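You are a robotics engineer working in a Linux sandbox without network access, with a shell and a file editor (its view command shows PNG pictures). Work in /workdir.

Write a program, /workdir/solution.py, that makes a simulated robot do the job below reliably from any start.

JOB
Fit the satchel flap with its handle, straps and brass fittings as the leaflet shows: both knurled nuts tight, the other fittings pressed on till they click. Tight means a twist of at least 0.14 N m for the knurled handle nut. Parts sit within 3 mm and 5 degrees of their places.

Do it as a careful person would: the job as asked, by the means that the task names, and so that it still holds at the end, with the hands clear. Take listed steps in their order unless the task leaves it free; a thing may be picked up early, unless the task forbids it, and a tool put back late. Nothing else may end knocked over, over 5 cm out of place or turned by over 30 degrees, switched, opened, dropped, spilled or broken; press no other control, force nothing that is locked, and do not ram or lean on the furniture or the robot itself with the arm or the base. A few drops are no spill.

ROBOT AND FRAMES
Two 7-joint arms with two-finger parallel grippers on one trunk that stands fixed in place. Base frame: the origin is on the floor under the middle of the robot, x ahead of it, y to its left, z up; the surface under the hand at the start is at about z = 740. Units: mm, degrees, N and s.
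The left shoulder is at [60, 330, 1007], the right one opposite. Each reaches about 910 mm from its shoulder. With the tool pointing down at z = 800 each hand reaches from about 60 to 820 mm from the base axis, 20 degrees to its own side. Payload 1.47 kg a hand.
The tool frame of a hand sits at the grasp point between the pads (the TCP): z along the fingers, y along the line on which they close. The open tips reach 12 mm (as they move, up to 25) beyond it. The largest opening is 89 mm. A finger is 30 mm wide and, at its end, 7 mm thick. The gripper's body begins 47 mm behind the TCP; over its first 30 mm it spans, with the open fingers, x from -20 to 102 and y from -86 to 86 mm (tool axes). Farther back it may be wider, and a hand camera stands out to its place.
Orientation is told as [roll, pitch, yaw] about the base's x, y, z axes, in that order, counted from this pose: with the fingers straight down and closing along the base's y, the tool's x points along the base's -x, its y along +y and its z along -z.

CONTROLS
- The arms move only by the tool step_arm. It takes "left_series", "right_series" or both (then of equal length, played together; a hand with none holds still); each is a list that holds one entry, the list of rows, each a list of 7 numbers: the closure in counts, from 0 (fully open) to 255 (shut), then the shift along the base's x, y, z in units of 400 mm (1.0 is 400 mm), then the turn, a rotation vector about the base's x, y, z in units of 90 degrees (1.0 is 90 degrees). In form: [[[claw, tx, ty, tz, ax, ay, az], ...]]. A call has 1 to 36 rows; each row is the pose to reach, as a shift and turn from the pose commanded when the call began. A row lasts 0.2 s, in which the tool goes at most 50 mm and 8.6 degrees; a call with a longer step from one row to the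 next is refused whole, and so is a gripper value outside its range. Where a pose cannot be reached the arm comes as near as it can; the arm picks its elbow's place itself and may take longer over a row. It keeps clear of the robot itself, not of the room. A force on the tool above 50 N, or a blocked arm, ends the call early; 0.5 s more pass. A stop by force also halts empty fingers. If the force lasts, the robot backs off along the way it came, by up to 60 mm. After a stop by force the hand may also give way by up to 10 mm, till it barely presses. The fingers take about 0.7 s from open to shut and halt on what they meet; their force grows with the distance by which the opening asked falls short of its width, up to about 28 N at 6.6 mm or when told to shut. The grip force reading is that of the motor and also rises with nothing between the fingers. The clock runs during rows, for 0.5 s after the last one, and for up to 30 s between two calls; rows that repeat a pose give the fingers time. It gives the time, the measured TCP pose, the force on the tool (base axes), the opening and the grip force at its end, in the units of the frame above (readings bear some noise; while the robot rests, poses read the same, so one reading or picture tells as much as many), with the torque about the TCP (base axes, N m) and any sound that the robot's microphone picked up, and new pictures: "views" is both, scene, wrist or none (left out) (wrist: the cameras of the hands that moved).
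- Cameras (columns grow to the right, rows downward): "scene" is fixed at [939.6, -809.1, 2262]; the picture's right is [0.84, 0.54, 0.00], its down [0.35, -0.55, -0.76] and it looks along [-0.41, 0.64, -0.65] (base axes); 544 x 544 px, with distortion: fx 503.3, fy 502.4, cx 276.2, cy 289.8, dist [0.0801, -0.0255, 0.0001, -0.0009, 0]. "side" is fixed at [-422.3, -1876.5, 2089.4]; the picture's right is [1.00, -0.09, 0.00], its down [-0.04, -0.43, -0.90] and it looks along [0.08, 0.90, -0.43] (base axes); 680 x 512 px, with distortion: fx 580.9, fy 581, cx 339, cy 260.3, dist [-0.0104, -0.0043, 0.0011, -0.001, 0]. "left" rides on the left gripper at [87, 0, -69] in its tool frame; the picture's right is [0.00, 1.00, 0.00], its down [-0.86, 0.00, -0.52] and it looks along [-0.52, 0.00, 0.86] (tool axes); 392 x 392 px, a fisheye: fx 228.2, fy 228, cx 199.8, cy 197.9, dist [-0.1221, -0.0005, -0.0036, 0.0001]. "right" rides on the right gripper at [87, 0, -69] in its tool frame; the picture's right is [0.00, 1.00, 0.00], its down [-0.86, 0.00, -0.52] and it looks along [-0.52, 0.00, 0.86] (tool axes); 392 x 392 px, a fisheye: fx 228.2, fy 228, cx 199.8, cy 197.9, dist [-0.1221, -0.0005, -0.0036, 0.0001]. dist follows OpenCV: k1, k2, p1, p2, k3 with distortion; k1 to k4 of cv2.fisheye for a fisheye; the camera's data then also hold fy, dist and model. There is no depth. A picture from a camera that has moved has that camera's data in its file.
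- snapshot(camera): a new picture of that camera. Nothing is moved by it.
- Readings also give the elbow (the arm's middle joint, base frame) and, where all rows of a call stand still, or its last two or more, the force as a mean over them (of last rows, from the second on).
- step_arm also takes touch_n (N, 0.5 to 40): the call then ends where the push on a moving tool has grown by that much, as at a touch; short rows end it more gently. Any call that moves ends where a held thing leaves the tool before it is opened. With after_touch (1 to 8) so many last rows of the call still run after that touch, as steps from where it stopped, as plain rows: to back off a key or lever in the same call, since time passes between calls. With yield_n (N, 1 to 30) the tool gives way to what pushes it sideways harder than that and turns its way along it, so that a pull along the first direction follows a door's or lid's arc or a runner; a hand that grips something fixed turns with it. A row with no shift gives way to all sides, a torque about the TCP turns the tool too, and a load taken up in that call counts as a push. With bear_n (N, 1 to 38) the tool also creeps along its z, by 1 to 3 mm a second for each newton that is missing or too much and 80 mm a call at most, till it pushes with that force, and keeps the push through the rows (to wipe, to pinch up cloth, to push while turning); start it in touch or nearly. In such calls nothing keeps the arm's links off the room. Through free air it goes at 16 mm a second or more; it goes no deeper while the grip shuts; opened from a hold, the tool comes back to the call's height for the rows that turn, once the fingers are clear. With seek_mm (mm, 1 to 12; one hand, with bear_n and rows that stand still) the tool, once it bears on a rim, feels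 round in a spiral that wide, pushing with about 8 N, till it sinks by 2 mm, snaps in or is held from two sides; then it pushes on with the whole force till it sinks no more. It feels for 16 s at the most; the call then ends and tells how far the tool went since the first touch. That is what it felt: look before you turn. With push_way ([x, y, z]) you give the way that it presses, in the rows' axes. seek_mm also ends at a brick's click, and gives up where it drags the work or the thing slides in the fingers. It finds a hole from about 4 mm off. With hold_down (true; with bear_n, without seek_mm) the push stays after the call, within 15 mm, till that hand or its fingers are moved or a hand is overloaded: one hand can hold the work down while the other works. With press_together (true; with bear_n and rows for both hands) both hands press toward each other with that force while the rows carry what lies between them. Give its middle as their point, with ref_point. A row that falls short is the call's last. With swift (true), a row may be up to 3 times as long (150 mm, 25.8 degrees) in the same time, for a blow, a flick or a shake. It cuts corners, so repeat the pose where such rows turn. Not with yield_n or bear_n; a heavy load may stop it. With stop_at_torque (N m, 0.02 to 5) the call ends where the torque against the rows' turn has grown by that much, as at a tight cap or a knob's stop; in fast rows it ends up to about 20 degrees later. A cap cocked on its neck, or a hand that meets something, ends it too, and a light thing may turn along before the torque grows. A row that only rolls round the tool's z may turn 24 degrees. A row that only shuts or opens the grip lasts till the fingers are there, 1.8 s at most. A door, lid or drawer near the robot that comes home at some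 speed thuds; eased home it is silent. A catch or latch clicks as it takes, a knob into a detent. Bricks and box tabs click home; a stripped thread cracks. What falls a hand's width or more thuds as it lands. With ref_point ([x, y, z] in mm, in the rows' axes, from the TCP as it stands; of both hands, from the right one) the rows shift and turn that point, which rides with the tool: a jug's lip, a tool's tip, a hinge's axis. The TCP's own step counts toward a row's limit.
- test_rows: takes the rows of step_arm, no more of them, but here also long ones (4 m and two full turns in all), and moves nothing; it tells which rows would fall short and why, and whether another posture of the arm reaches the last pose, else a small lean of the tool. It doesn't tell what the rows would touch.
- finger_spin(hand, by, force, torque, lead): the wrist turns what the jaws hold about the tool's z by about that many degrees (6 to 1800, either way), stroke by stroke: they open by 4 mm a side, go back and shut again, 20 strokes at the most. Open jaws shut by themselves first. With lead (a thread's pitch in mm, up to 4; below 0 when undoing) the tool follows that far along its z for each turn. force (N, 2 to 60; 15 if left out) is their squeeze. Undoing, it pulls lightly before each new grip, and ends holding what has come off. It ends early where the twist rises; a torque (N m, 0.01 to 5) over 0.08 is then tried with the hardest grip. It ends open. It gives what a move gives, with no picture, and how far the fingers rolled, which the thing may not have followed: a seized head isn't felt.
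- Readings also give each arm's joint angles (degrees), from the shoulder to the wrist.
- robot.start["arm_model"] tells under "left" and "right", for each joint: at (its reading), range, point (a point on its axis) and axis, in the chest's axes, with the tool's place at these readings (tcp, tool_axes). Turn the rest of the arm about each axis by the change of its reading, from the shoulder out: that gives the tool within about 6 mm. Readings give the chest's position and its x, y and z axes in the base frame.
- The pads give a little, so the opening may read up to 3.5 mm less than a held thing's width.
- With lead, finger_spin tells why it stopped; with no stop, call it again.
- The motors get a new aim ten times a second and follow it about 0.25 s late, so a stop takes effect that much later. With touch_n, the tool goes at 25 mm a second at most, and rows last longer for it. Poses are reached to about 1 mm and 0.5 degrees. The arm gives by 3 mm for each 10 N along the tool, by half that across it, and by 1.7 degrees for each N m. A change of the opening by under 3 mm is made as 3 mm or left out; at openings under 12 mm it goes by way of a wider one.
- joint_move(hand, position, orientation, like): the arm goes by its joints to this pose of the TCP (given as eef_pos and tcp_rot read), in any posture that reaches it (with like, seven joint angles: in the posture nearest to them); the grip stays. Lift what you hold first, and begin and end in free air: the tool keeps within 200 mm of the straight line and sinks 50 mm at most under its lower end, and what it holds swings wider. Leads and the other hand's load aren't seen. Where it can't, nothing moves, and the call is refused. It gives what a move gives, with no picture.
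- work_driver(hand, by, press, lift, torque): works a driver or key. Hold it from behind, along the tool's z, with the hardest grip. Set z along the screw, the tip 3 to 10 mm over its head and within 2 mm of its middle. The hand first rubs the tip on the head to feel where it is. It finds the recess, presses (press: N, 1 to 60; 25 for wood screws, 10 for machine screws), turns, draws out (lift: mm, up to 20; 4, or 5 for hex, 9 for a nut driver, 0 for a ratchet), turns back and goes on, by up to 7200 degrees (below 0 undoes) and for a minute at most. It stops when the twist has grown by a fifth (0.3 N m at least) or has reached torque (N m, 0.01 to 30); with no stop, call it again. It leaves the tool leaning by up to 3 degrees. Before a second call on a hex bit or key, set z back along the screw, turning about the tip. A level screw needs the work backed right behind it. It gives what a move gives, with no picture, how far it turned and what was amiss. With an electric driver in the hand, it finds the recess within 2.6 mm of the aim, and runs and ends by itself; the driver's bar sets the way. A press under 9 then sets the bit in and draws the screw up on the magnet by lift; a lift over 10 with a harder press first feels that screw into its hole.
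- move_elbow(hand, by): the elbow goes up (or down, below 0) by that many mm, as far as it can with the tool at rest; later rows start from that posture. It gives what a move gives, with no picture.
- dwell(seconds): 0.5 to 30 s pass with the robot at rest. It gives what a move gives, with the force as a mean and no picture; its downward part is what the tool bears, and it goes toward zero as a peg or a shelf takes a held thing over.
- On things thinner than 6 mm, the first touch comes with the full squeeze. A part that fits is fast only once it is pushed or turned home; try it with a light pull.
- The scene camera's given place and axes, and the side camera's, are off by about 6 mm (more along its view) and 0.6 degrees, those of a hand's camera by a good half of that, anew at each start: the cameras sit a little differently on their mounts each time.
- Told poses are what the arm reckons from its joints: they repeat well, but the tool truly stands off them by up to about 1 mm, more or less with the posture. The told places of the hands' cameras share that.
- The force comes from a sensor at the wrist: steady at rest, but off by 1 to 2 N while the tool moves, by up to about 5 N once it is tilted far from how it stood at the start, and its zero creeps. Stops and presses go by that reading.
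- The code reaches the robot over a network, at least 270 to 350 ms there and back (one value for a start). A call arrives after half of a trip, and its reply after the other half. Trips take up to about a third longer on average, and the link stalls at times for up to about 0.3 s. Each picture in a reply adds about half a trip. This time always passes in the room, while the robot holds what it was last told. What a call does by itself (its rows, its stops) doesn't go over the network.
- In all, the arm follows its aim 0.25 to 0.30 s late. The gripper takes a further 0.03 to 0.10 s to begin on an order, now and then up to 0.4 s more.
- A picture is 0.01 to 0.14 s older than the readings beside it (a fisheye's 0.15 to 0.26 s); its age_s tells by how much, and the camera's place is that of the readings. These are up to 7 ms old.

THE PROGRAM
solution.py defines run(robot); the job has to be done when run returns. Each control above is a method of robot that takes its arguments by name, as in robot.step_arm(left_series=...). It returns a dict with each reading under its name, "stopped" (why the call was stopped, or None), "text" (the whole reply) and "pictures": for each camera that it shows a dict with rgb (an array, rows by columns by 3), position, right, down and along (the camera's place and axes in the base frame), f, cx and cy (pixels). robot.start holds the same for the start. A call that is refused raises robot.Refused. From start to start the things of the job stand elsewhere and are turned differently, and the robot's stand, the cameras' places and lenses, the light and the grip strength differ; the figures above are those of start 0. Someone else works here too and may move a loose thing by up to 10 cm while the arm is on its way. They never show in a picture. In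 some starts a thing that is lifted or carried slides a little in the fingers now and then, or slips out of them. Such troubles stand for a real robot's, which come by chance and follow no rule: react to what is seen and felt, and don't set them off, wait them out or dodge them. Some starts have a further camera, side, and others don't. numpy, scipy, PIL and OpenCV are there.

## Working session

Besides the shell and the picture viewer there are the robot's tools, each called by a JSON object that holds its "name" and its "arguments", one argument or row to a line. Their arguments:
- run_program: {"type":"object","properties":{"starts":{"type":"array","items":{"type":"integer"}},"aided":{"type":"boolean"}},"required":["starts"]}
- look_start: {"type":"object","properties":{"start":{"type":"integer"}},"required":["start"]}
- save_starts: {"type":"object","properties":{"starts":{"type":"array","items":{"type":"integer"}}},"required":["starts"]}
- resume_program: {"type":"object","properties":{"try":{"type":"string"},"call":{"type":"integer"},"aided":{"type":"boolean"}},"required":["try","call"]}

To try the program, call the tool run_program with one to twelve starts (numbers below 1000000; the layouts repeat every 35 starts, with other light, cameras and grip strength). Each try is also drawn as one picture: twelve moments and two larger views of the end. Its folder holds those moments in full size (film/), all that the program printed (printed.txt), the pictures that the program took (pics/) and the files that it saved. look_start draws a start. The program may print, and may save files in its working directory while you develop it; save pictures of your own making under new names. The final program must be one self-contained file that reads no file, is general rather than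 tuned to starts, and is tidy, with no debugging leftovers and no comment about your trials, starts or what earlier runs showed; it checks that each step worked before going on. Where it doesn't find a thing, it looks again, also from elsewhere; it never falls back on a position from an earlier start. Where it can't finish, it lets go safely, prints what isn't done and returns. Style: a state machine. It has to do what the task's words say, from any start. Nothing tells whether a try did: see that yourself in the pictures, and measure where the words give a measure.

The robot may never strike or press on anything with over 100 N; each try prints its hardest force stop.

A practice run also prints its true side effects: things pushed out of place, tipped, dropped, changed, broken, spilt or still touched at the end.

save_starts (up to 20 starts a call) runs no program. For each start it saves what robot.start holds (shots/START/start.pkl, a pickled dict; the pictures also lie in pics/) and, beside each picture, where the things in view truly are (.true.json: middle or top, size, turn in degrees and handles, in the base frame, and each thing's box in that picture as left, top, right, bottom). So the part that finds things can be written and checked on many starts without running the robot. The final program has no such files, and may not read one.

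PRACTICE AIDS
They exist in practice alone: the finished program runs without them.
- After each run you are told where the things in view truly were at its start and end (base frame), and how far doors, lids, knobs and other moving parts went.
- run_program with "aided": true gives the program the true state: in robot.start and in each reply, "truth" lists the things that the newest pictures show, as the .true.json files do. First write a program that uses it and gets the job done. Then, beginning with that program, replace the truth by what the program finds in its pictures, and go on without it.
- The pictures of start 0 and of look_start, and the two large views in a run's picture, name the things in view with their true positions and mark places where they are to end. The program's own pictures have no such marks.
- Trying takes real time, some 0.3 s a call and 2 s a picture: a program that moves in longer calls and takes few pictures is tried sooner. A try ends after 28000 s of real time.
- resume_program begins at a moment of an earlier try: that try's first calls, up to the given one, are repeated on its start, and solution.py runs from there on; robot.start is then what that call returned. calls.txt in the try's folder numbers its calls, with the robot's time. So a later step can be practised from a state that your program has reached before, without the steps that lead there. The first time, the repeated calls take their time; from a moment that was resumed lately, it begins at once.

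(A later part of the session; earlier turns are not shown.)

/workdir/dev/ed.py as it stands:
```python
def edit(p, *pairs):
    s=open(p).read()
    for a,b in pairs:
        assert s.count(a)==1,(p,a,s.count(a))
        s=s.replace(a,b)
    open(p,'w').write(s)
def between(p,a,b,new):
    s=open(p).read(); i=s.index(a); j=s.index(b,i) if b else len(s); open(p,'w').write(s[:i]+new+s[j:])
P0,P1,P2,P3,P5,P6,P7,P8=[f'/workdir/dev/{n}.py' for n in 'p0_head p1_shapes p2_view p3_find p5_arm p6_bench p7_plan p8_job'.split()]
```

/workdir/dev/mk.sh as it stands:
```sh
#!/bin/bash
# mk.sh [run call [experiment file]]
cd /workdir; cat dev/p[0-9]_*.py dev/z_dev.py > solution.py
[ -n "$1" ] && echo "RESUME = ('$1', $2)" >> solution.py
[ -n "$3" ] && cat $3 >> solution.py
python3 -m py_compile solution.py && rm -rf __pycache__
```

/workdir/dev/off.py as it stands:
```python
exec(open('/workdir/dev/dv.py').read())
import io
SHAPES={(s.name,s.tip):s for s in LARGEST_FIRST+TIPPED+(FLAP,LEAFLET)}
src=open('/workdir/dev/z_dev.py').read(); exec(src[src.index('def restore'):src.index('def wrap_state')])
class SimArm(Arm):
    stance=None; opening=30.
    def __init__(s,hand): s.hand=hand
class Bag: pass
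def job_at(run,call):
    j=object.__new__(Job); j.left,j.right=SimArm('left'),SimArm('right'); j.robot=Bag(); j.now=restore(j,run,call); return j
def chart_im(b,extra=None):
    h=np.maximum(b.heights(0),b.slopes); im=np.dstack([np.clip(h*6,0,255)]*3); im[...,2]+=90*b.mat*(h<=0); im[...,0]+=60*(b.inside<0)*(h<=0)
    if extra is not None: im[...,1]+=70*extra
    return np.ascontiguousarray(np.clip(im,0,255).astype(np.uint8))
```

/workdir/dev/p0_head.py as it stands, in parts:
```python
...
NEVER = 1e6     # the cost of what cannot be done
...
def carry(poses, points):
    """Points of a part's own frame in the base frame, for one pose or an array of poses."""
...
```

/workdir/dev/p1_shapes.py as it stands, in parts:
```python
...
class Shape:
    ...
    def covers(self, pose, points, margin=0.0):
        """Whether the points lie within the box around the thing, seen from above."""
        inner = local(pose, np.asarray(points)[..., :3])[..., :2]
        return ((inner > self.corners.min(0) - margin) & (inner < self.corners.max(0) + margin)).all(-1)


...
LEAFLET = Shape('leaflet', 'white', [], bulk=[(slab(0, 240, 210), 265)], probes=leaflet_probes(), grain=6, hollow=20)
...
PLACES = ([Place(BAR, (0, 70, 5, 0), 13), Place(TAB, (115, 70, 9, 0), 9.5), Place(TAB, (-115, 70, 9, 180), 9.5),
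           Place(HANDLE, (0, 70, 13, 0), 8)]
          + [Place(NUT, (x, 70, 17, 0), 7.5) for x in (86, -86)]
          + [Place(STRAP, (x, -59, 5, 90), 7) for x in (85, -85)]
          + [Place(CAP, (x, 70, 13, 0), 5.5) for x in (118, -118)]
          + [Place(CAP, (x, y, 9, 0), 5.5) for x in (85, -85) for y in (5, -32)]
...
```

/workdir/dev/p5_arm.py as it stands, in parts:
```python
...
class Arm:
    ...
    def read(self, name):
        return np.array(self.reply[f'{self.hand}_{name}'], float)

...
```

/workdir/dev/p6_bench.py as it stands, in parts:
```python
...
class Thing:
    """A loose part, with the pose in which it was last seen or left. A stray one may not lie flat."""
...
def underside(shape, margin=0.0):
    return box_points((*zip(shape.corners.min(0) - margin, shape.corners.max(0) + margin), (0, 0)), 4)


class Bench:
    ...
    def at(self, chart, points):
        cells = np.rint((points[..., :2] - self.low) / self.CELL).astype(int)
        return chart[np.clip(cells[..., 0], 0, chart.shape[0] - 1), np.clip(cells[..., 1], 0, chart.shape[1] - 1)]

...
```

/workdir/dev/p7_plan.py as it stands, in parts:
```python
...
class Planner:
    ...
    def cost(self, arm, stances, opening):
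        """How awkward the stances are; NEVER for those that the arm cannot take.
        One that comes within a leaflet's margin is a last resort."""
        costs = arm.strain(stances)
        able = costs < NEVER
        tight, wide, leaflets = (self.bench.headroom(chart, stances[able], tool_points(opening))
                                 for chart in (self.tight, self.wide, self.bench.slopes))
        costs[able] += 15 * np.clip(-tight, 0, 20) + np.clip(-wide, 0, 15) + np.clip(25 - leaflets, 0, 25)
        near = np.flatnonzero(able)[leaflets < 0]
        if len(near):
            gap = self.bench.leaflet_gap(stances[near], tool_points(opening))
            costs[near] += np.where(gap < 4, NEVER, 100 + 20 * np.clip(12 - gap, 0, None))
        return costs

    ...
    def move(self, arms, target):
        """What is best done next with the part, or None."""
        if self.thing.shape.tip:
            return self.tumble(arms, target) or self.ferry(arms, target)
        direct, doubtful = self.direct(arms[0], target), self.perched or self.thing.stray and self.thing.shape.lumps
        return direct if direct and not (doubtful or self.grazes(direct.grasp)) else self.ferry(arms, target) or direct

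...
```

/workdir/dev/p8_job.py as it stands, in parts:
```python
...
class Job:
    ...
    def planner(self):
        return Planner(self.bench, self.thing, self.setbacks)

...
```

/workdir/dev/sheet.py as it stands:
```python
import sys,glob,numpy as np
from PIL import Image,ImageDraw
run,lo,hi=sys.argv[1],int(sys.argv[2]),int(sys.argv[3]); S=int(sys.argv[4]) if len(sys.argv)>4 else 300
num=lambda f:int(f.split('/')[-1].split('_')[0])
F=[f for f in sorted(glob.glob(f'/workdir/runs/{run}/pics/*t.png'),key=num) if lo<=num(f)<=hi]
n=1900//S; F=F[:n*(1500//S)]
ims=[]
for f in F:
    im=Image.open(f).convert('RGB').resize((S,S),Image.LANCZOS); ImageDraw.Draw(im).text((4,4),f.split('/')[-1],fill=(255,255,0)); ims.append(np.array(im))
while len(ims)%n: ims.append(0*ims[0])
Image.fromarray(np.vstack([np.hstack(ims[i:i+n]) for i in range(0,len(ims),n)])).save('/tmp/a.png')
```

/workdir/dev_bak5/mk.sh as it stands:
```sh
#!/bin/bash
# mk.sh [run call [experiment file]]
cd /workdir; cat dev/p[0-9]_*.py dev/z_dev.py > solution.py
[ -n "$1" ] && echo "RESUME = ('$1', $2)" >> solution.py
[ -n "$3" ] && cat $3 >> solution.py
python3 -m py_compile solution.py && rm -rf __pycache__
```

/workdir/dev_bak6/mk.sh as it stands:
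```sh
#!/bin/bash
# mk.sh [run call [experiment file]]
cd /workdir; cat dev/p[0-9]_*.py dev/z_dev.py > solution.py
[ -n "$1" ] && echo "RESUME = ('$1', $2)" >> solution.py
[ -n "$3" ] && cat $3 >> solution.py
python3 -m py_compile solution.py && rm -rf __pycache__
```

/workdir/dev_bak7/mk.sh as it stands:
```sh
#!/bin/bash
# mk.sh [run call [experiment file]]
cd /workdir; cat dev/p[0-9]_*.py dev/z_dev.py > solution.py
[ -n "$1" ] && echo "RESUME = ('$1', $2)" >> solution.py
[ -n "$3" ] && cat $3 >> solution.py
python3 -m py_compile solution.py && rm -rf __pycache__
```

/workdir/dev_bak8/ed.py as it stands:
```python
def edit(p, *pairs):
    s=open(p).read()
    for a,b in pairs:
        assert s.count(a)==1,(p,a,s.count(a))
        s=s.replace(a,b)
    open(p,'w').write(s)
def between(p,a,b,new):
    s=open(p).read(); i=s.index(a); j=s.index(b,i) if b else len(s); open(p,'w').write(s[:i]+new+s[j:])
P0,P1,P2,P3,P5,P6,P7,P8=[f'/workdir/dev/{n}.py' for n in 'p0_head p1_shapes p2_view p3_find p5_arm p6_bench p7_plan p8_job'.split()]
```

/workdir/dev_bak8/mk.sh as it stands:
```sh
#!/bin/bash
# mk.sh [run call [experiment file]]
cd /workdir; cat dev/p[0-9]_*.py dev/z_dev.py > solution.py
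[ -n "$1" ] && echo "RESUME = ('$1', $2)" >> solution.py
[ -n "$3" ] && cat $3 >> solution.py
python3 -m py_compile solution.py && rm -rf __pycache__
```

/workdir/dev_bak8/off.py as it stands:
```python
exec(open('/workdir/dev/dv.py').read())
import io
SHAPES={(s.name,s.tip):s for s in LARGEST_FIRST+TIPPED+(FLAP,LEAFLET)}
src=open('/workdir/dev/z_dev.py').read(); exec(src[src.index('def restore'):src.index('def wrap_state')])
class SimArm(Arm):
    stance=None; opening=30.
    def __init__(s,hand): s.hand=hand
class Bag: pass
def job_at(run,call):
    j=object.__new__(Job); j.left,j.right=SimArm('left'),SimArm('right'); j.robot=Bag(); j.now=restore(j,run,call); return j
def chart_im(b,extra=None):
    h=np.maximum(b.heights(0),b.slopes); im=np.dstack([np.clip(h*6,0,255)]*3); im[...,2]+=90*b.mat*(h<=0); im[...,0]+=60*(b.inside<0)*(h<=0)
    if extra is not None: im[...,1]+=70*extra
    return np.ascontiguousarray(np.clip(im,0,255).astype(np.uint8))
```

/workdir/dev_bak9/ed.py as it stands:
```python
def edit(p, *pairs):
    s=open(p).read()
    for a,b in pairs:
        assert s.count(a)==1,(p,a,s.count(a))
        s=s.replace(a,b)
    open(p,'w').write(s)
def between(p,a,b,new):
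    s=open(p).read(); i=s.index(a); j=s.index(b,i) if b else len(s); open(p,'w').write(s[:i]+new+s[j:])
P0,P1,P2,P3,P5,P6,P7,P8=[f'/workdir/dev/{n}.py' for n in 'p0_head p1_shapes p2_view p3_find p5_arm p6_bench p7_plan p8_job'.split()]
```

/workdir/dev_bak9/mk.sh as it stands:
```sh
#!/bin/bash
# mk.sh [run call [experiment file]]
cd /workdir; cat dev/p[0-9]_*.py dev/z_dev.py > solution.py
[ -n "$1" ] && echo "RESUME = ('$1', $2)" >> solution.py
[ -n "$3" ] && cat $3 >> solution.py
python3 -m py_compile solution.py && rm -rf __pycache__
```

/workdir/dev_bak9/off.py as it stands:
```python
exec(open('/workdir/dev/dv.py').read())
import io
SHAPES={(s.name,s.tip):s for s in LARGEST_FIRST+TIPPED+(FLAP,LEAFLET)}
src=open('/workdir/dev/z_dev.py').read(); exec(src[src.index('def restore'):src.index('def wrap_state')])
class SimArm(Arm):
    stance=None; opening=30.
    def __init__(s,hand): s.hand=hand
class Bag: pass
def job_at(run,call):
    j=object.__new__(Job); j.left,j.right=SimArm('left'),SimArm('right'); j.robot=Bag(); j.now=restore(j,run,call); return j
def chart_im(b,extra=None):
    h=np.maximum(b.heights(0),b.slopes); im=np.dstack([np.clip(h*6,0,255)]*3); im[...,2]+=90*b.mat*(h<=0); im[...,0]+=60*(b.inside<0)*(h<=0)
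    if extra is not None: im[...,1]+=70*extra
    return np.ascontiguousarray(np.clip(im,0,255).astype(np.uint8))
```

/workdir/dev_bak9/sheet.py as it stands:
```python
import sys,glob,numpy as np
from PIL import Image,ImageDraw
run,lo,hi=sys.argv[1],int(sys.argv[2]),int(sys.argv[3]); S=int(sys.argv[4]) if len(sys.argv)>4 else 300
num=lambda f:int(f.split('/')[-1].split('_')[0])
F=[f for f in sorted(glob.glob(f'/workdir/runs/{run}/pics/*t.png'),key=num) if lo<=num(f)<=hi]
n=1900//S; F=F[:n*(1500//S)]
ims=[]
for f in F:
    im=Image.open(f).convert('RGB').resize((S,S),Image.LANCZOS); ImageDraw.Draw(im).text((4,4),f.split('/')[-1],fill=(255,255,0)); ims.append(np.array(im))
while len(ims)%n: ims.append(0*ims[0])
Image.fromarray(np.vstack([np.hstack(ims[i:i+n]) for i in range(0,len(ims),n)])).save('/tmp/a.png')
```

{"name": "resume_program", "arguments": {
  "try": "062_start32",
  "call": 20
}}

```text
start 32: the program ran to its end; ended at 119 s after 23 calls; force stops 0; side effects: none; picture: runs/064_start32/film.png
truly, at the start (base frame, mm): satchel flap middle [630.0, 253.0, 753.0], turned -89.0 degrees; handle bar middle [609.0, 513.0, 756.0], turned 0.0 degrees; pointed strap middle [610.0, 573.0, 756.0], turned -90.0 degrees; pointed strap middle [611.0, 633.0, 756.0], turned -90.0 degrees; ring tab middle [697.0, 49.0, 758.0], turned 0.0 degrees; ring tab middle [697.0, -11.0, 758.0], turned 0.0 degrees; rolled handle middle [466.0, 380.0, 765.0], turned 92.0 degrees; knurled handle nut middle [482.0, 174.0, 748.0], turned -49.0 degrees; strap keeper middle [628.0, -76.0, 744.0], turned -30.0 degrees; knurled handle nut middle [850.0, -171.0, 748.0], turned -74.0 degrees; strap keeper middle [565.0, 33.0, 744.0], turned -140.0 degrees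; rivet cap middle [485.0, 38.0, 745.0], turned -165.0 degrees; rivet cap middle [488.0, 109.0, 745.0], turned -7.0 degrees; rivet cap middle [513.0, -79.0, 745.0], turned 120.0 degrees; oval turn lock middle [513.0, -28.0, 749.0], turned -100.0 degrees; name card frame middle [532.0, -140.0, 744.0], turned -31.0 degrees
truly, at the end (base frame, mm): satchel flap middle [630.0, 253.0, 753.0], turned -89.0 degrees; handle bar middle [609.0, 513.0, 756.0], turned 0.0 degrees; pointed strap middle [610.0, 573.0, 756.0], turned -90.0 degrees; pointed strap middle [611.0, 633.0, 756.0], turned -90.0 degrees; ring tab middle [697.0, 49.0, 758.0], turned 0.0 degrees; ring tab middle [697.0, -11.0, 758.0], turned 0.0 degrees; rolled handle middle [466.0, 380.0, 765.0], turned 92.0 degrees; knurled handle nut middle [482.0, 174.0, 748.0], turned -49.0 degrees; strap keeper middle [628.0, -76.0, 744.0], turned -30.0 degrees; strap keeper middle [565.0, 33.0, 744.0], turned -140.0 degrees; rivet cap middle [628.0, 20.0, 745.0], turned 114.0 degrees; rivet cap middle [485.0, 38.0, 745.0], turned -165.0 degrees; rivet cap middle [768.0, -22.0, 745.0], turned -121.0 degrees; rivet cap middle [513.0, -79.0, 745.0], turned 120.0 degrees; rivet cap middle [766.0, 83.0, 745.0], turned -107.0 degrees; oval turn lock middle [513.0, -28.0, 749.0], turned -100.0 degrees
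not done: rivet cap
```

```bash
cd /workdir; cut -c1-220 runs/063_start32/log.txt; python3 dev/sheet.py 063_start32 0 100 392
```

```text
cut: runs/063_start32/log.txt: No such file or directory
Traceback (most recent call last):
  File "/workdir/dev/sheet.py", line 11, in <module>
    Image.fromarray(np.vstack([np.hstack(ims[i:i+n]) for i in range(0,len(ims),n)])).save('/tmp/a.png')
                    ~~~~~~~~~^^^^^^^^^^^^^^^^^^^^^^^^^^^^^^^^^^^^^^^^^^^^^^^^^^^^^^
ValueError: need at least one array to concatenate
```

```bash
cd /workdir; cut -c1-220 runs/064_start32/log.txt; python3 dev/sheet.py 064_start32 0 100 392; cat runs/064_start32/calls.txt | tail -25
```

```text
APPROACH call 20 t 0 real 38 rivet cap
  view 0
  seen [(0, [847.0, 40.0, 740.0, 0.0], np.float64(0.47)), (0, [847.0, 40.0, 740.0, 0.0], np.float64(0.47))]
  move 334 left 0.0 49.0 0.0 0.0 0.0 5.0 ferry49 tip0 [628.  21. 740.  60.] [846.9  39.6 740.    0. ] J [ 44.  61. -32.]
PICK call 24 t 74 real 48 rivet cap
  grip 14.1 [-0.1 -0.1  0.2 -0.2 -0.1 -0. ]
SET_DOWN call 26 t 80 real 52 rivet cap
  down [624.1  12.7 769.1  59.8  49.   -0. ] [ 1.1  0.1 -1.3] 14.1
APPROACH call 32 t 93 real 67 rivet cap
  view 1
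  seen 
  move 5 left 300.0 0.0 0.0 0.0 0.0 0.0  [597. 337. 749. 421.] [627.6  19.5 740.   60. ] J [29. 43. -1.]
PICK call 36 t 104 real 74 rivet cap
  grip 13.6 [-0.   0.1  0.2 -0.1 -0.1 -0. ]
FINISH call 38 t 108 real 78 rivet cap
19 56.0 s test_rows
20 61.1 s step_arm
21 66.8 s step_arm
22 68.7 s joint_move
23 69.1 s test_rows
24 74.4 s step_arm
25 78.5 s step_arm
26 79.8 s step_arm
27 81.1 s test_rows
28 84.6 s step_arm
29 88.0 s step_arm
30 89.8 s step_arm
31 91.1 s step_arm
32 93.0 s step_arm
33 97.2 s step_arm
34 99.1 s joint_move
35 99.5 s test_rows
36 103.5 s step_arm
37 107.2 s step_arm
38 108.4 s step_arm
39 109.5 s step_arm
40 110.8 s step_arm
41 112.0 s step_arm
42 116.1 s step_arm
43 118.5 s joint_move
```

View /workdir/runs/064_start32/film.png

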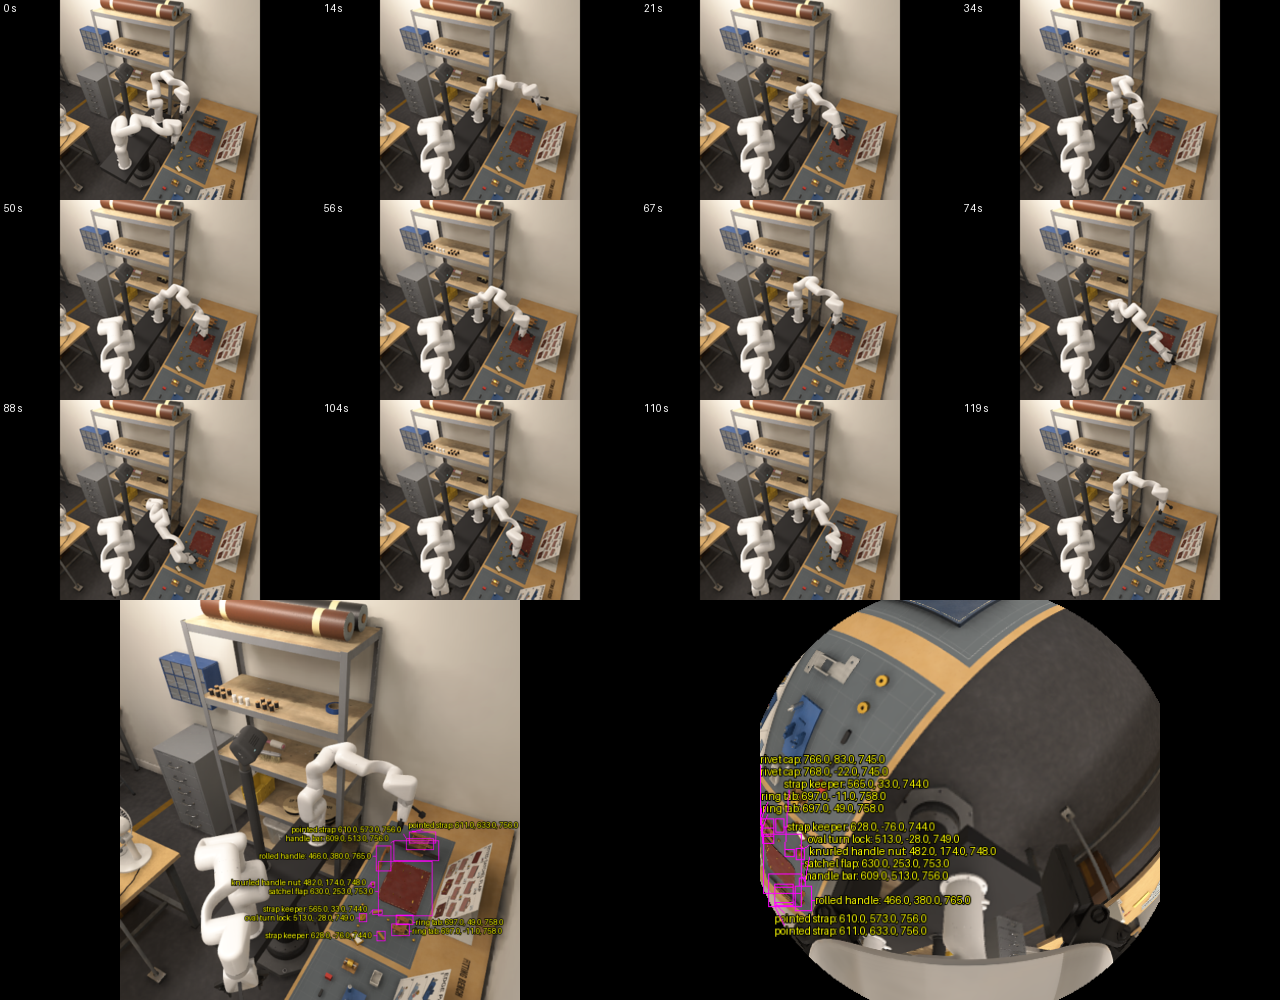

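```bash
cd /workdir; python3 - <<'E'
exec(open('/workdir/dev/ed.py').read())
edit(P7,("np.where(gap < 4, NEVER, 100 + 20 * np.clip(12 - gap, 0, None))","np.where(gap < 0, NEVER, 100 + 20 * np.clip(12 - gap, 0, None))"))
E
cat > /tmp/g5.py <<'E'
import sys
exec(open('/workdir/dev/off.py').read())
j=job_at('062_start32',20); b=j.bench
rng=np.random.default_rng(0)
for name in sys.argv[1:]:
    shape=globals()[name]; k=[p.shape for p in PLACES].index(shape)
    j.todo=PLACES[k:]; b.fitted=PLACES[:k]
    th=Thing(shape,(0,0,740,0)); b.loose=[th]; j.thing=th
    p=j.planner(); p.free_spot=lambda *a: np.zeros(4)
    print(name)
    ys=np.arange(240,-301,-15)
    for x in range(880,740,-15):
        row=''
        for y in ys:
            th.pose=np.array([x,y,740,rng.uniform(0,360)])
            P=carry(th.pose,underside(shape,10))
            if any(LEAFLET.covers(l,P).any() for l in b.leaflets) or b.at(p.bare,P).max()>0: row+='#'; continue
            m=p.move((j.left,j.right),j.target)
            row+='X' if m is None else '!' if m.cost>200 else '+' if m.cost>120 else '.'
        print(x,row,flush=True)
E
(timeout 500 python3 /tmp/g5.py CAP NUT LOCK > /tmp/o1 &) ; timeout 500 python3 /tmp/g5.py KEEPER FRAME > /tmp/o2; sleep 20; cat /tmp/o1 /tmp/o2
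```

```text
CAP
880 #############XXXXX+.........!X#######
865 #############!X!............!X#######
850 #############!...............!#######
835 #############!...............!#######
820 #############!...............!#######
805 #############................!#######
790 ####!##+.....................!#######
775 ..............................#######
760 ######.###.....................######
745 ###########....#.....................
NUT
880 #############XXXXX+.........!########
865 #############!!+............!X#######
850 #############!...............X#######
835 #############!...............########
820 #############+...............X#######
805 ############.................X#######
790 ##!####...##.................!#######
KEEPER
880 #############XXXXX+X.!XXXX!!X########
865 ##############XX.+XX...X.XXXX########
850 #############X.!......!.X!.XX########
835 ##############!++........!X..X#######
820 #############!.............X!!#######
805 #############..............!X########
790 ###########.#..............X.########
775 ......####.................+!.#######
760 ##########...................#.######
745 #############.####.............###.##
FRAME
880 ###############XXXXX++XX!XXX#########
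865 ###############XX..X..!XX.XXX########
850 ###############+X.+......X!XX########
835 ###############.............!########
820 ###############+.........!++#########
805 ##############.............X#########
790 ##############.............!#########
775 ++###..##..#................!########
760 #############.#..#...........########
745 #####################.........#######
```

View /tmp/ends.png

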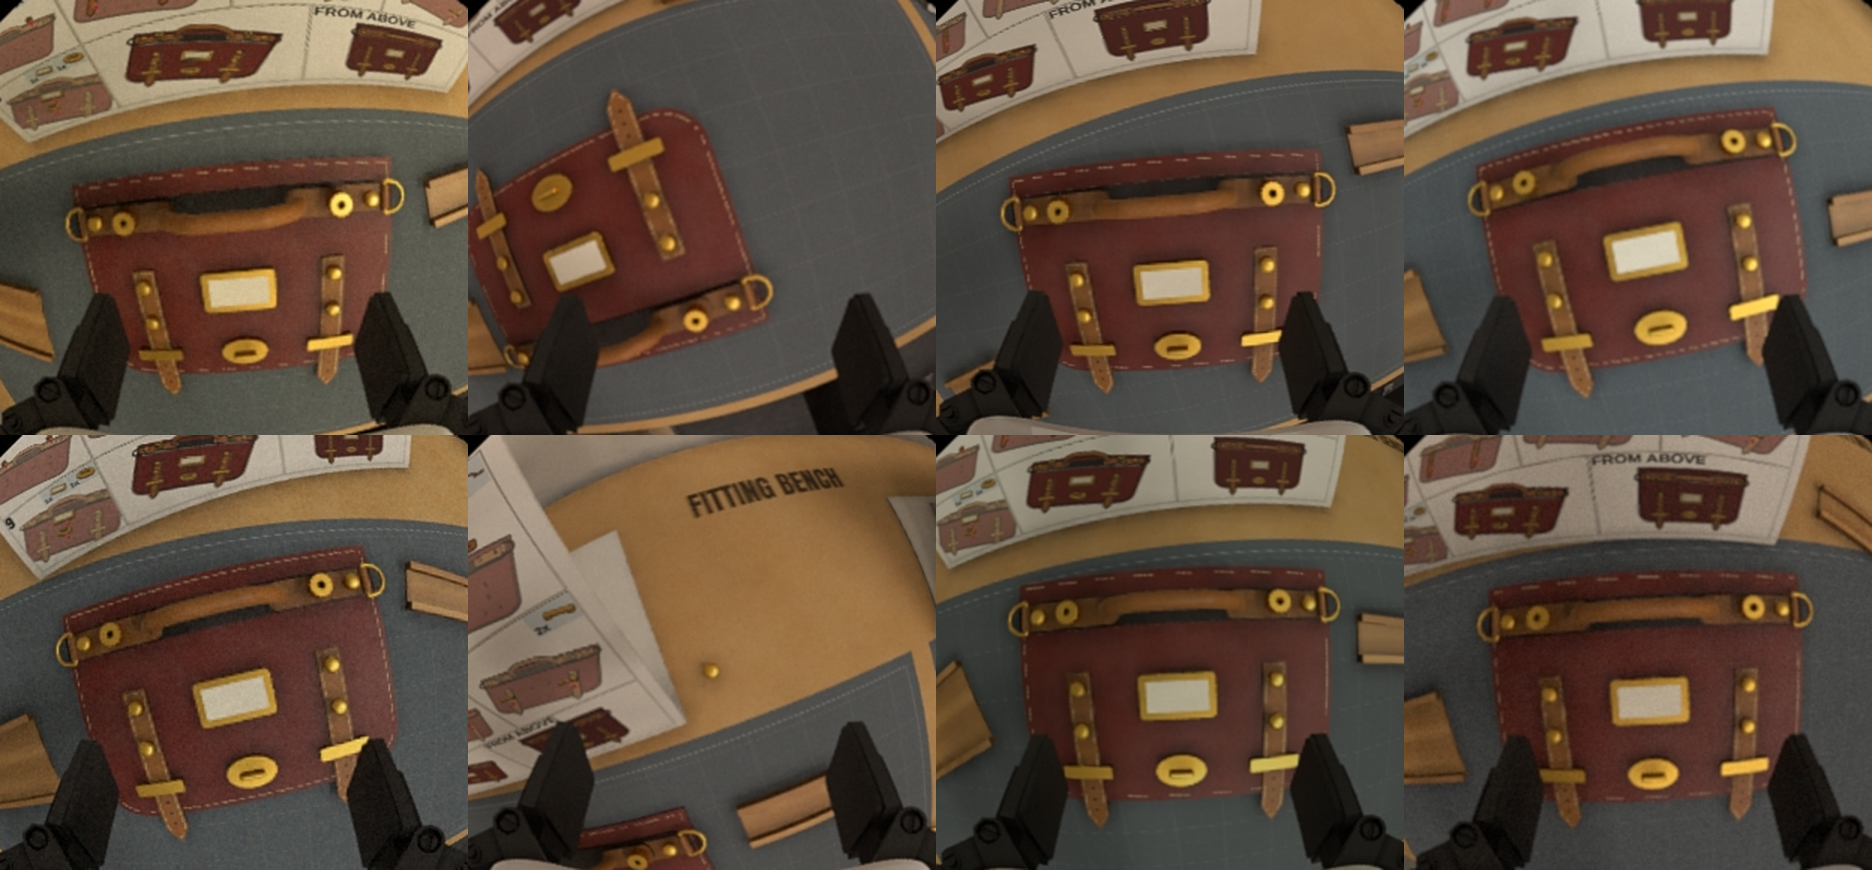

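```bash
cd /workdir; cp -r dev dev_bak10; dev/mk.sh; df -h /workdir | tail -1
```

```text
/dev/vda        252G  9.2G   72G  12% /
```

{"name": "run_program", "arguments": {
  "starts": [67,61,60,3003,3013,3024,3026,3028]
}}

```text
start 67: the program ran to its end; ended at 1071 s after 471 calls; force stops 0; side effects: none; picture: runs/065_start67/film.png
truly, at the start (base frame, mm): satchel flap middle [630.0, 253.0, 753.0], turned -89.0 degrees; handle bar middle [609.0, 513.0, 756.0], turned 0.0 degrees; pointed strap middle [610.0, 573.0, 756.0], turned -90.0 degrees; pointed strap middle [610.0, 633.0, 756.0], turned -90.0 degrees; ring tab middle [697.0, 50.0, 758.0], turned 0.0 degrees; ring tab middle [697.0, -10.0, 758.0], turned 0.0 degrees; rolled handle middle [466.0, 380.0, 765.0], turned 92.0 degrees; knurled handle nut middle [482.0, 174.0, 748.0], turned -49.0 degrees; strap keeper middle [628.0, -75.0, 744.0], turned -30.0 degrees; knurled handle nut middle [851.0, -171.0, 748.0], turned -74.0 degrees; strap keeper middle [565.0, 33.0, 744.0], turned -140.0 degrees; rivet cap middle [846.0, 41.0, 745.0], turned 53.0 degrees; rivet cap middle [485.0, 38.0, 745.0], turned -165.0 degrees; rivet cap middle [488.0, 109.0, 745.0], turned -7.0 degrees; rivet cap middle [768.0, -22.0, 745.0], turned -121.0 degrees; rivet cap middle [513.0, -79.0, 745.0], turned 120.0 degrees
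truly, at the end (base frame, mm): satchel flap middle [629.0, 253.0, 753.0], turned -90.0 degrees; handle bar middle [699.0, 253.0, 747.0], turned -90.0 degrees; pointed strap middle [569.0, 168.0, 747.0], turned -90.0 degrees; pointed strap middle [570.0, 337.0, 747.0], turned -89.0 degrees; ring tab middle [699.0, 139.0, 753.0], turned -90.0 degrees; ring tab middle [699.0, 367.0, 753.0], turned 90.0 degrees; rolled handle middle [699.0, 253.0, 778.0], turned -90.0 degrees; knurled handle nut middle [699.0, 167.0, 765.0], turned 24.0 degrees; strap keeper middle [557.0, 338.0, 750.0], turned 90.0 degrees; knurled handle nut middle [699.0, 339.0, 765.0], turned 13.0 degrees; strap keeper middle [557.0, 168.0, 750.0], turned 90.0 degrees; rivet cap middle [597.0, 338.0, 754.0], turned 127.0 degrees; rivet cap middle [699.0, 371.0, 758.0], turned -90.0 degrees; rivet cap middle [699.0, 135.0, 758.0], turned -124.0 degrees; rivet cap middle [634.0, 338.0, 754.0], turned -17.0 degrees; rivet cap middle [634.0, 168.0, 754.0], turned -174.0 degrees

start 61: the program ran to its end; ended at 1199 s after 508 calls; force stops 0; side effects: none; picture: runs/065_start61/film.png
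truly, at the start (base frame, mm): satchel flap middle [587.0, 338.0, 753.0], turned -92.0 degrees; handle bar middle [480.0, 563.0, 756.0], turned 16.0 degrees; pointed strap middle [464.0, 621.0, 756.0], turned -74.0 degrees; pointed strap middle [447.0, 679.0, 756.0], turned -74.0 degrees; ring tab middle [646.0, 104.0, 758.0], turned 4.0 degrees; ring tab middle [650.0, 44.0, 758.0], turned 4.0 degrees; rolled handle middle [412.0, 319.0, 765.0], turned 97.0 degrees; knurled handle nut middle [566.0, 146.0, 748.0], turned -150.0 degrees; strap keeper middle [757.0, -73.0, 744.0], turned 1.0 degrees; knurled handle nut middle [374.0, 14.0, 748.0], turned -102.0 degrees; strap keeper middle [602.0, 103.0, 744.0], turned -90.0 degrees; rivet cap middle [450.0, 157.0, 745.0], turned -72.0 degrees; rivet cap middle [826.0, 118.0, 745.0], turned -25.0 degrees; rivet cap middle [450.0, 120.0, 745.0], turned 172.0 degrees; rivet cap middle [403.0, 462.0, 745.0], turned -137.0 degrees; rivet cap middle [483.0, -142.0, 745.0], turned 28.0 degrees
truly, at the end (base frame, mm): satchel flap middle [586.0, 338.0, 753.0], turned -92.0 degrees; handle bar middle [656.0, 335.0, 747.0], turned 87.0 degrees; pointed strap middle [523.0, 256.0, 747.0], turned -93.0 degrees; pointed strap middle [531.0, 425.0, 747.0], turned -92.0 degrees; ring tab middle [650.0, 221.0, 753.0], turned -93.0 degrees; ring tab middle [661.0, 449.0, 753.0], turned 87.0 degrees; rolled handle middle [655.0, 336.0, 778.0], turned -92.0 degrees; knurled handle nut middle [659.0, 421.0, 765.0], turned -52.0 degrees; strap keeper middle [517.0, 426.0, 750.0], turned 88.0 degrees; knurled handle nut middle [652.0, 249.0, 765.0], turned 7.0 degrees; strap keeper middle [510.0, 256.0, 749.0], turned -93.0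 degrees; rivet cap middle [661.0, 453.0, 758.0], turned -24.0 degrees; rivet cap middle [557.0, 424.0, 754.0], turned -101.0 degrees; rivet cap middle [587.0, 253.0, 754.0], turned 139.0 degrees; rivet cap middle [651.0, 217.0, 758.0], turned 22.0 degrees; rivet cap middle [594.0, 423.0, 754.0], turned 141.0 degrees
snap: the rivet cap did not click
pick: the fingers did not close on the rivet cap

start 60: the program ran to its end; ended at 1305 s after 565 calls; force stops 0; side effects: none; picture: runs/065_start60/film.png
truly, at the start (base frame, mm): satchel flap middle [638.0, 254.0, 753.0], turned 93.0 degrees; handle bar middle [555.0, 500.0, 756.0], turned 8.0 degrees; pointed strap middle [547.0, 560.0, 756.0], turned -82.0 degrees; pointed strap middle [538.0, 619.0, 756.0], turned -82.0 degrees; ring tab middle [697.0, 59.0, 758.0], turned -1.0 degrees; ring tab middle [696.0, -1.0, 758.0], turned -1.0 degrees; rolled handle middle [466.0, 258.0, 765.0], turned -103.0 degrees; knurled handle nut middle [477.0, 97.0, 748.0], turned -61.0 degrees; strap keeper middle [450.0, -112.0, 744.0], turned -7.0 degrees; knurled handle nut middle [680.0, -53.0, 748.0], turned 122.0 degrees; strap keeper middle [527.0, -98.0, 744.0], turned -63.0 degrees; rivet cap middle [480.0, -68.0, 745.0], turned -81.0 degrees; rivet cap middle [499.0, 41.0, 745.0], turned -8.0 degrees; rivet cap middle [461.0, -15.0, 745.0], turned -165.0 degrees; oval turn lock middle [574.0, -176.0, 749.0], turned -30.0 degrees; name card frame middle [761.0, -140.0, 744.0], turned 81.0 degrees
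truly, at the end (base frame, mm): satchel flap middle [636.0, 253.0, 753.0], turned 92.0 degrees; handle bar middle [567.0, 251.0, 747.0], turned -88.0 degrees; pointed strap middle [692.0, 339.0, 747.0], turned 92.0 degrees; pointed strap middle [697.0, 170.0, 747.0], turned 92.0 degrees; ring tab middle [563.0, 364.0, 753.0], turned 92.0 degrees; ring tab middle [570.0, 136.0, 753.0], turned -88.0 degrees; rolled handle middle [567.0, 250.0, 778.0], turned 92.0 degrees; knurled handle nut middle [564.0, 336.0, 765.0], turned 44.0 degrees; strap keeper middle [706.0, 340.0, 750.0], turned -88.0 degrees; knurled handle nut middle [569.0, 164.0, 765.0], turned -156.0 degrees; strap keeper middle [711.0, 170.0, 750.0], turned -88.0 degrees; rivet cap middle [629.0, 337.0, 754.0], turned -33.0 degrees; rivet cap middle [634.0, 168.0, 754.0], turned 53.0 degrees; rivet cap middle [671.0, 169.0, 754.0], turned -49.0 degrees; rivet cap middle [563.0, 368.0, 758.0], turned 69.0 degrees; rivet cap middle [666.0, 339.0, 754.0], turned -71.0 degrees
align: the part slipped out of the fingers
set_down: the part slipped out of the fingers
align: the part slipped out of the fingers
align: the part slipped out of the fingers

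start 3003: the program ran to its end; ended at 1140 s after 485 calls; force stops 0; side effects: none; picture: runs/065_start3003/film.png
truly, at the start (base frame, mm): satchel flap middle [657.0, 227.0, 753.0], turned -95.0 degrees; handle bar middle [612.0, 426.0, 756.0], turned -7.0 degrees; pointed strap middle [620.0, 486.0, 756.0], turned -97.0 degrees; pointed strap middle [627.0, 545.0, 756.0], turned -97.0 degrees; ring tab middle [669.0, 23.0, 758.0], turned 20.0 degrees; ring tab middle [689.0, -33.0, 758.0], turned 20.0 degrees; rolled handle middle [445.0, 257.0, 765.0], turned -87.0 degrees; knurled handle nut middle [396.0, 160.0, 748.0], turned -39.0 degrees; strap keeper middle [563.0, 17.0, 744.0], turned 19.0 degrees; knurled handle nut middle [716.0, -116.0, 748.0], turned -97.0 degrees; strap keeper middle [421.0, -109.0, 744.0], turned -176.0 degrees; rivet cap middle [516.0, 119.0, 745.0], turned -106.0 degrees; rivet cap middle [475.0, 38.0, 745.0], turned -6.0 degrees; rivet cap middle [507.0, 278.0, 745.0], turned 65.0 degrees; oval turn lock middle [854.0, -196.0, 749.0], turned 50.0 degrees; name card frame middle [639.0, -225.0, 744.0], turned 96.0 degrees
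truly, at the end (base frame, mm): satchel flap middle [660.0, 228.0, 753.0], turned -97.0 degrees; handle bar middle [729.0, 219.0, 747.0], turned -97.0 degrees; pointed strap middle [590.0, 151.0, 747.0], turned -97.0 degrees; pointed strap middle [613.0, 319.0, 747.0], turned -97.0 degrees; ring tab middle [714.0, 106.0, 753.0], turned -97.0 degrees; ring tab middle [744.0, 332.0, 753.0], turned 83.0 degrees; rolled handle middle [729.0, 220.0, 778.0], turned -97.0 degrees; knurled handle nut middle [718.0, 134.0, 765.0], turned 44.0 degrees; strap keeper middle [599.0, 322.0, 750.0], turned 83.0 degrees; knurled handle nut middle [740.0, 304.0, 765.0], turned 33.0 degrees; strap keeper middle [578.0, 153.0, 750.0], turned 83.0 degrees; rivet cap middle [744.0, 336.0, 758.0], turned -72.0 degrees; rivet cap middle [654.0, 143.0, 754.0], turned 1.0 degrees; rivet cap middle [714.0, 102.0, 758.0], turned -91.0 degrees; rivet cap middle [639.0, 316.0, 754.0], turned -20.0 degrees; rivet cap middle [617.0, 148.0, 754.0], turned -7.0 degrees
approach: the oval turn lock is out of reach

start 3013: the program ran to its end; ended at 1046 s after 314 calls; force stops 0; side effects: none; picture: runs/065_start3013/film.png
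truly, at the start (base frame, mm): satchel flap middle [662.0, 236.0, 753.0], turned -93.0 degrees; handle bar middle [622.0, 484.0, 756.0], turned 0.0 degrees; pointed strap middle [623.0, 544.0, 756.0], turned -90.0 degrees; pointed strap middle [623.0, 604.0, 756.0], turned -90.0 degrees; ring tab middle [669.0, -17.0, 758.0], turned 3.0 degrees; ring tab middle [672.0, -77.0, 758.0], turned 3.0 degrees; rolled handle middle [462.0, 349.0, 765.0], turned 63.0 degrees; knurled handle nut middle [698.0, 52.0, 748.0], turned 127.0 degrees; strap keeper middle [695.0, -142.0, 744.0], turned 132.0 degrees; knurled handle nut middle [485.0, -160.0, 748.0], turned -30.0 degrees; strap keeper middle [549.0, -143.0, 744.0], turned 63.0 degrees; rivet cap middle [639.0, -183.0, 745.0], turned -155.0 degrees; rivet cap middle [507.0, 145.0, 745.0], turned 8.0 degrees; rivet cap middle [533.0, -55.0, 745.0], turned 157.0 degrees; rivet cap middle [470.0, -86.0, 745.0], turned -42.0 degrees; rivet cap middle [407.0, -27.0, 745.0], turned 102.0 degrees
truly, at the end (base frame, mm): satchel flap middle [662.0, 236.0, 753.0], turned -93.0 degrees; handle bar middle [477.0, 201.0, 758.0], turned -100.0 degrees; pointed strap middle [623.0, 544.0, 756.0], turned -90.0 degrees; pointed strap middle [623.0, 604.0, 756.0], turned -90.0 degrees; ring tab middle [669.0, -17.0, 758.0], turned 3.0 degrees; ring tab middle [672.0, -77.0, 758.0], turned 3.0 degrees; rolled handle middle [476.0, 201.0, 749.0], turned 76.0 degrees; knurled handle nut middle [698.0, 52.0, 748.0], turned 127.0 degrees; strap keeper middle [695.0, -142.0, 744.0], turned 132.0 degrees; knurled handle nut middle [485.0, -160.0, 748.0], turned -30.0 degrees; strap keeper middle [549.0, -143.0, 744.0], turned 63.0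 degrees; rivet cap middle [639.0, -183.0, 745.0], turned -155.0 degrees; rivet cap middle [609.0, 56.0, 745.0], turned -134.0 degrees; rivet cap middle [508.0, 143.0, 745.0], turned 6.0 degrees; rivet cap middle [407.0, -27.0, 745.0], turned 102.0 degrees; oval turn lock middle [811.0, -72.0, 749.0], turned 61.0 degrees
align: the part slipped out of the fingers
approach: the handle bar does not stay where it is seen
approach: the handle bar does not stay where it is seen
set_down: the left arm fell short of its aim
verify: the handle bar does not sit at its place
set_down: the left arm fell short of its aim
approach: the handle bar is not where it was
approach: the handle bar is not where it was
approach: the handle bar is not where it was
approach: the handle bar is not where it was
approach: the handle bar is not where it was
approach: the handle bar is not where it was
approach: the handle bar is out of reach
approach: the handle bar is out of reach
approach: the handle bar is out of reach
approach: the handle bar is out of reach
not done: handle bar
not done: ring tab
not done: ring tab
not done: rolled handle
not done: knurled handle nut
not done: knurled handle nut
not done: pointed strap
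not done: pointed strap
not done: rivet cap
not done: rivet cap
not done: rivet cap
not done: rivet cap
not done: rivet cap
not done: rivet cap
not done: strap keeper
not done: strap keeper
not done: name card frame
not done: oval turn lock

start 3024: the program ran to its end; ended at 1072 s after 464 calls; force stops 0; side effects: none; picture: runs/065_start3024/film.png
truly, at the start (base frame, mm): satchel flap middle [663.0, 241.0, 753.0], turned -86.0 degrees; handle bar middle [613.0, 460.0, 756.0], turned -6.0 degrees; pointed strap middle [620.0, 519.0, 756.0], turned -96.0 degrees; pointed strap middle [627.0, 579.0, 756.0], turned -96.0 degrees; ring tab middle [696.0, 13.0, 758.0], turned 0.0 degrees; ring tab middle [696.0, -47.0, 758.0], turned 0.0 degrees; rolled handle middle [449.0, 310.0, 765.0], turned -90.0 degrees; knurled handle nut middle [492.0, 33.0, 748.0], turned -6.0 degrees; strap keeper middle [774.0, -144.0, 744.0], turned 33.0 degrees; knurled handle nut middle [514.0, -144.0, 748.0], turned -18.0 degrees; strap keeper middle [811.0, 20.0, 744.0], turned -54.0 degrees; rivet cap middle [417.0, 73.0, 745.0], turned 67.0 degrees; rivet cap middle [497.0, -191.0, 745.0], turned 33.0 degrees; rivet cap middle [460.0, 106.0, 745.0], turned -3.0 degrees; rivet cap middle [399.0, 215.0, 745.0], turned 131.0 degrees; oval turn lock middle [442.0, -105.0, 749.0], turned 115.0 degrees
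truly, at the end (base frame, mm): satchel flap middle [662.0, 241.0, 753.0], turned -87.0 degrees; handle bar middle [732.0, 245.0, 747.0], turned -87.0 degrees; pointed strap middle [608.0, 153.0, 747.0], turned -87.0 degrees; pointed strap middle [598.0, 322.0, 747.0], turned -86.0 degrees; ring tab middle [738.0, 131.0, 753.0], turned -87.0 degrees; ring tab middle [726.0, 359.0, 753.0], turned 93.0 degrees; rolled handle middle [732.0, 245.0, 778.0], turned -87.0 degrees; knurled handle nut middle [736.0, 159.0, 765.0], turned 79.0 degrees; strap keeper middle [585.0, 322.0, 750.0], turned -87.0 degrees; knurled handle nut middle [727.0, 331.0, 765.0], turned 99.0 degrees; strap keeper middle [595.0, 152.0, 750.0], turned -86.0 degrees; rivet cap middle [671.0, 156.0, 754.0], turned 88.0 degrees; rivet cap middle [725.0, 362.0, 758.0], turned 159.0 degrees; rivet cap middle [625.0, 324.0, 754.0], turned 75.0 degrees; rivet cap middle [635.0, 154.0, 754.0], turned 14.0 degrees; rivet cap middle [738.0, 127.0, 758.0], turned 151.0 degrees

start 3026: the program ran to its end; ended at 1197 s after 500 calls; force stops 0; side effects: none; picture: runs/065_start3026/film.png
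truly, at the start (base frame, mm): satchel flap middle [671.0, 287.0, 753.0], turned -96.0 degrees; handle bar middle [648.0, 500.0, 756.0], turned 12.0 degrees; pointed strap middle [637.0, 559.0, 756.0], turned -78.0 degrees; pointed strap middle [624.0, 618.0, 756.0], turned -78.0 degrees; ring tab middle [742.0, 82.0, 758.0], turned 5.0 degrees; ring tab middle [747.0, 22.0, 758.0], turned 5.0 degrees; rolled handle middle [486.0, 328.0, 765.0], turned -85.0 degrees; knurled handle nut middle [869.0, -37.0, 748.0], turned 148.0 degrees; strap keeper middle [523.0, 97.0, 744.0], turned 18.0 degrees; knurled handle nut middle [758.0, -98.0, 748.0], turned -165.0 degrees; strap keeper middle [457.0, 157.0, 744.0], turned 83.0 degrees; rivet cap middle [678.0, -98.0, 745.0], turned -17.0 degrees; rivet cap middle [720.0, -189.0, 745.0], turned 18.0 degrees; rivet cap middle [581.0, 32.0, 745.0], turned -46.0 degrees; rivet cap middle [844.0, -177.0, 745.0], turned 75.0 degrees; rivet cap middle [494.0, 39.0, 745.0], turned -82.0 degrees
truly, at the end (base frame, mm): satchel flap middle [669.0, 286.0, 753.0], turned -97.0 degrees; handle bar middle [739.0, 278.0, 747.0], turned 83.0 degrees; pointed strap middle [602.0, 209.0, 747.0], turned -97.0 degrees; pointed strap middle [621.0, 376.0, 747.0], turned -96.0 degrees; ring tab middle [726.0, 165.0, 753.0], turned -97.0 degrees; ring tab middle [753.0, 392.0, 753.0], turned 83.0 degrees; rolled handle middle [739.0, 279.0, 778.0], turned 83.0 degrees; knurled handle nut middle [749.0, 363.0, 765.0], turned -32.0 degrees; strap keeper middle [608.0, 379.0, 750.0], turned 83.0 degrees; knurled handle nut middle [729.0, 193.0, 765.0], turned -60.0 degrees; strap keeper middle [588.0, 210.0, 750.0], turned 83.0 degrees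; rivet cap middle [628.0, 205.0, 754.0], turned -6.0 degrees; rivet cap middle [684.0, 370.0, 754.0], turned 35.0 degrees; rivet cap middle [752.0, 395.0, 758.0], turned 65.0 degrees; rivet cap middle [647.0, 374.0, 754.0], turned -147.0 degrees; rivet cap middle [726.0, 161.0, 758.0], turned 166.0 degrees

start 3028: the program ran to its end; ended at 1214 s after 523 calls; force stops 0; side effects: none; picture: runs/065_start3028/film.png
truly, at the start (base frame, mm): satchel flap middle [662.0, 231.0, 753.0], turned -90.0 degrees; handle bar middle [615.0, 444.0, 756.0], turned -12.0 degrees; pointed strap middle [629.0, 503.0, 756.0], turned -102.0 degrees; pointed strap middle [641.0, 561.0, 756.0], turned -102.0 degrees; ring tab middle [720.0, 27.0, 758.0], turned -29.0 degrees; ring tab middle [691.0, -25.0, 758.0], turned -29.0 degrees; rolled handle middle [470.0, 8.0, 765.0], turned -98.0 degrees; knurled handle nut middle [519.0, -177.0, 748.0], turned -178.0 degrees; strap keeper middle [523.0, 108.0, 744.0], turned 106.0 degrees; knurled handle nut middle [399.0, -52.0, 748.0], turned 148.0 degrees; strap keeper middle [884.0, -67.0, 744.0], turned 26.0 degrees; rivet cap middle [623.0, -182.0, 745.0], turned 146.0 degrees; rivet cap middle [558.0, -135.0, 745.0], turned 135.0 degrees; rivet cap middle [505.0, -123.0, 745.0], turned -62.0 degrees; rivet cap middle [425.0, -170.0, 745.0], turned 138.0 degrees; oval turn lock middle [597.0, -241.0, 749.0], turned -8.0 degrees
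truly, at the end (base frame, mm): satchel flap middle [660.0, 228.0, 753.0], turned -91.0 degrees; handle bar middle [730.0, 228.0, 747.0], turned -91.0 degrees; pointed strap middle [600.0, 144.0, 747.0], turned -91.0 degrees; pointed strap middle [602.0, 313.0, 747.0], turned -90.0 degrees; ring tab middle [732.0, 342.0, 753.0], turned 89.0 degrees; ring tab middle [728.0, 113.0, 753.0], turned -91.0 degrees; rolled handle middle [730.0, 228.0, 778.0], turned -91.0 degrees; knurled handle nut middle [731.0, 314.0, 765.0], turned -62.0 degrees; strap keeper middle [587.0, 144.0, 750.0], turned 89.0 degrees; knurled handle nut middle [729.0, 142.0, 765.0], turned -109.0 degrees; strap keeper middle [589.0, 314.0, 750.0], turned 89.0 degrees; rivet cap middle [666.0, 313.0, 754.0], turned 16.0 degrees; rivet cap middle [627.0, 144.0, 754.0], turned 177.0 degrees; rivet cap middle [664.0, 143.0, 754.0], turned 164.0 degrees; rivet cap middle [629.0, 314.0, 754.0], turned 46.0 degrees; rivet cap middle [731.0, 346.0, 758.0], turned 12.0 degrees
align: the part slipped out of the fingers
pick: the fingers did not close on the rivet cap
```

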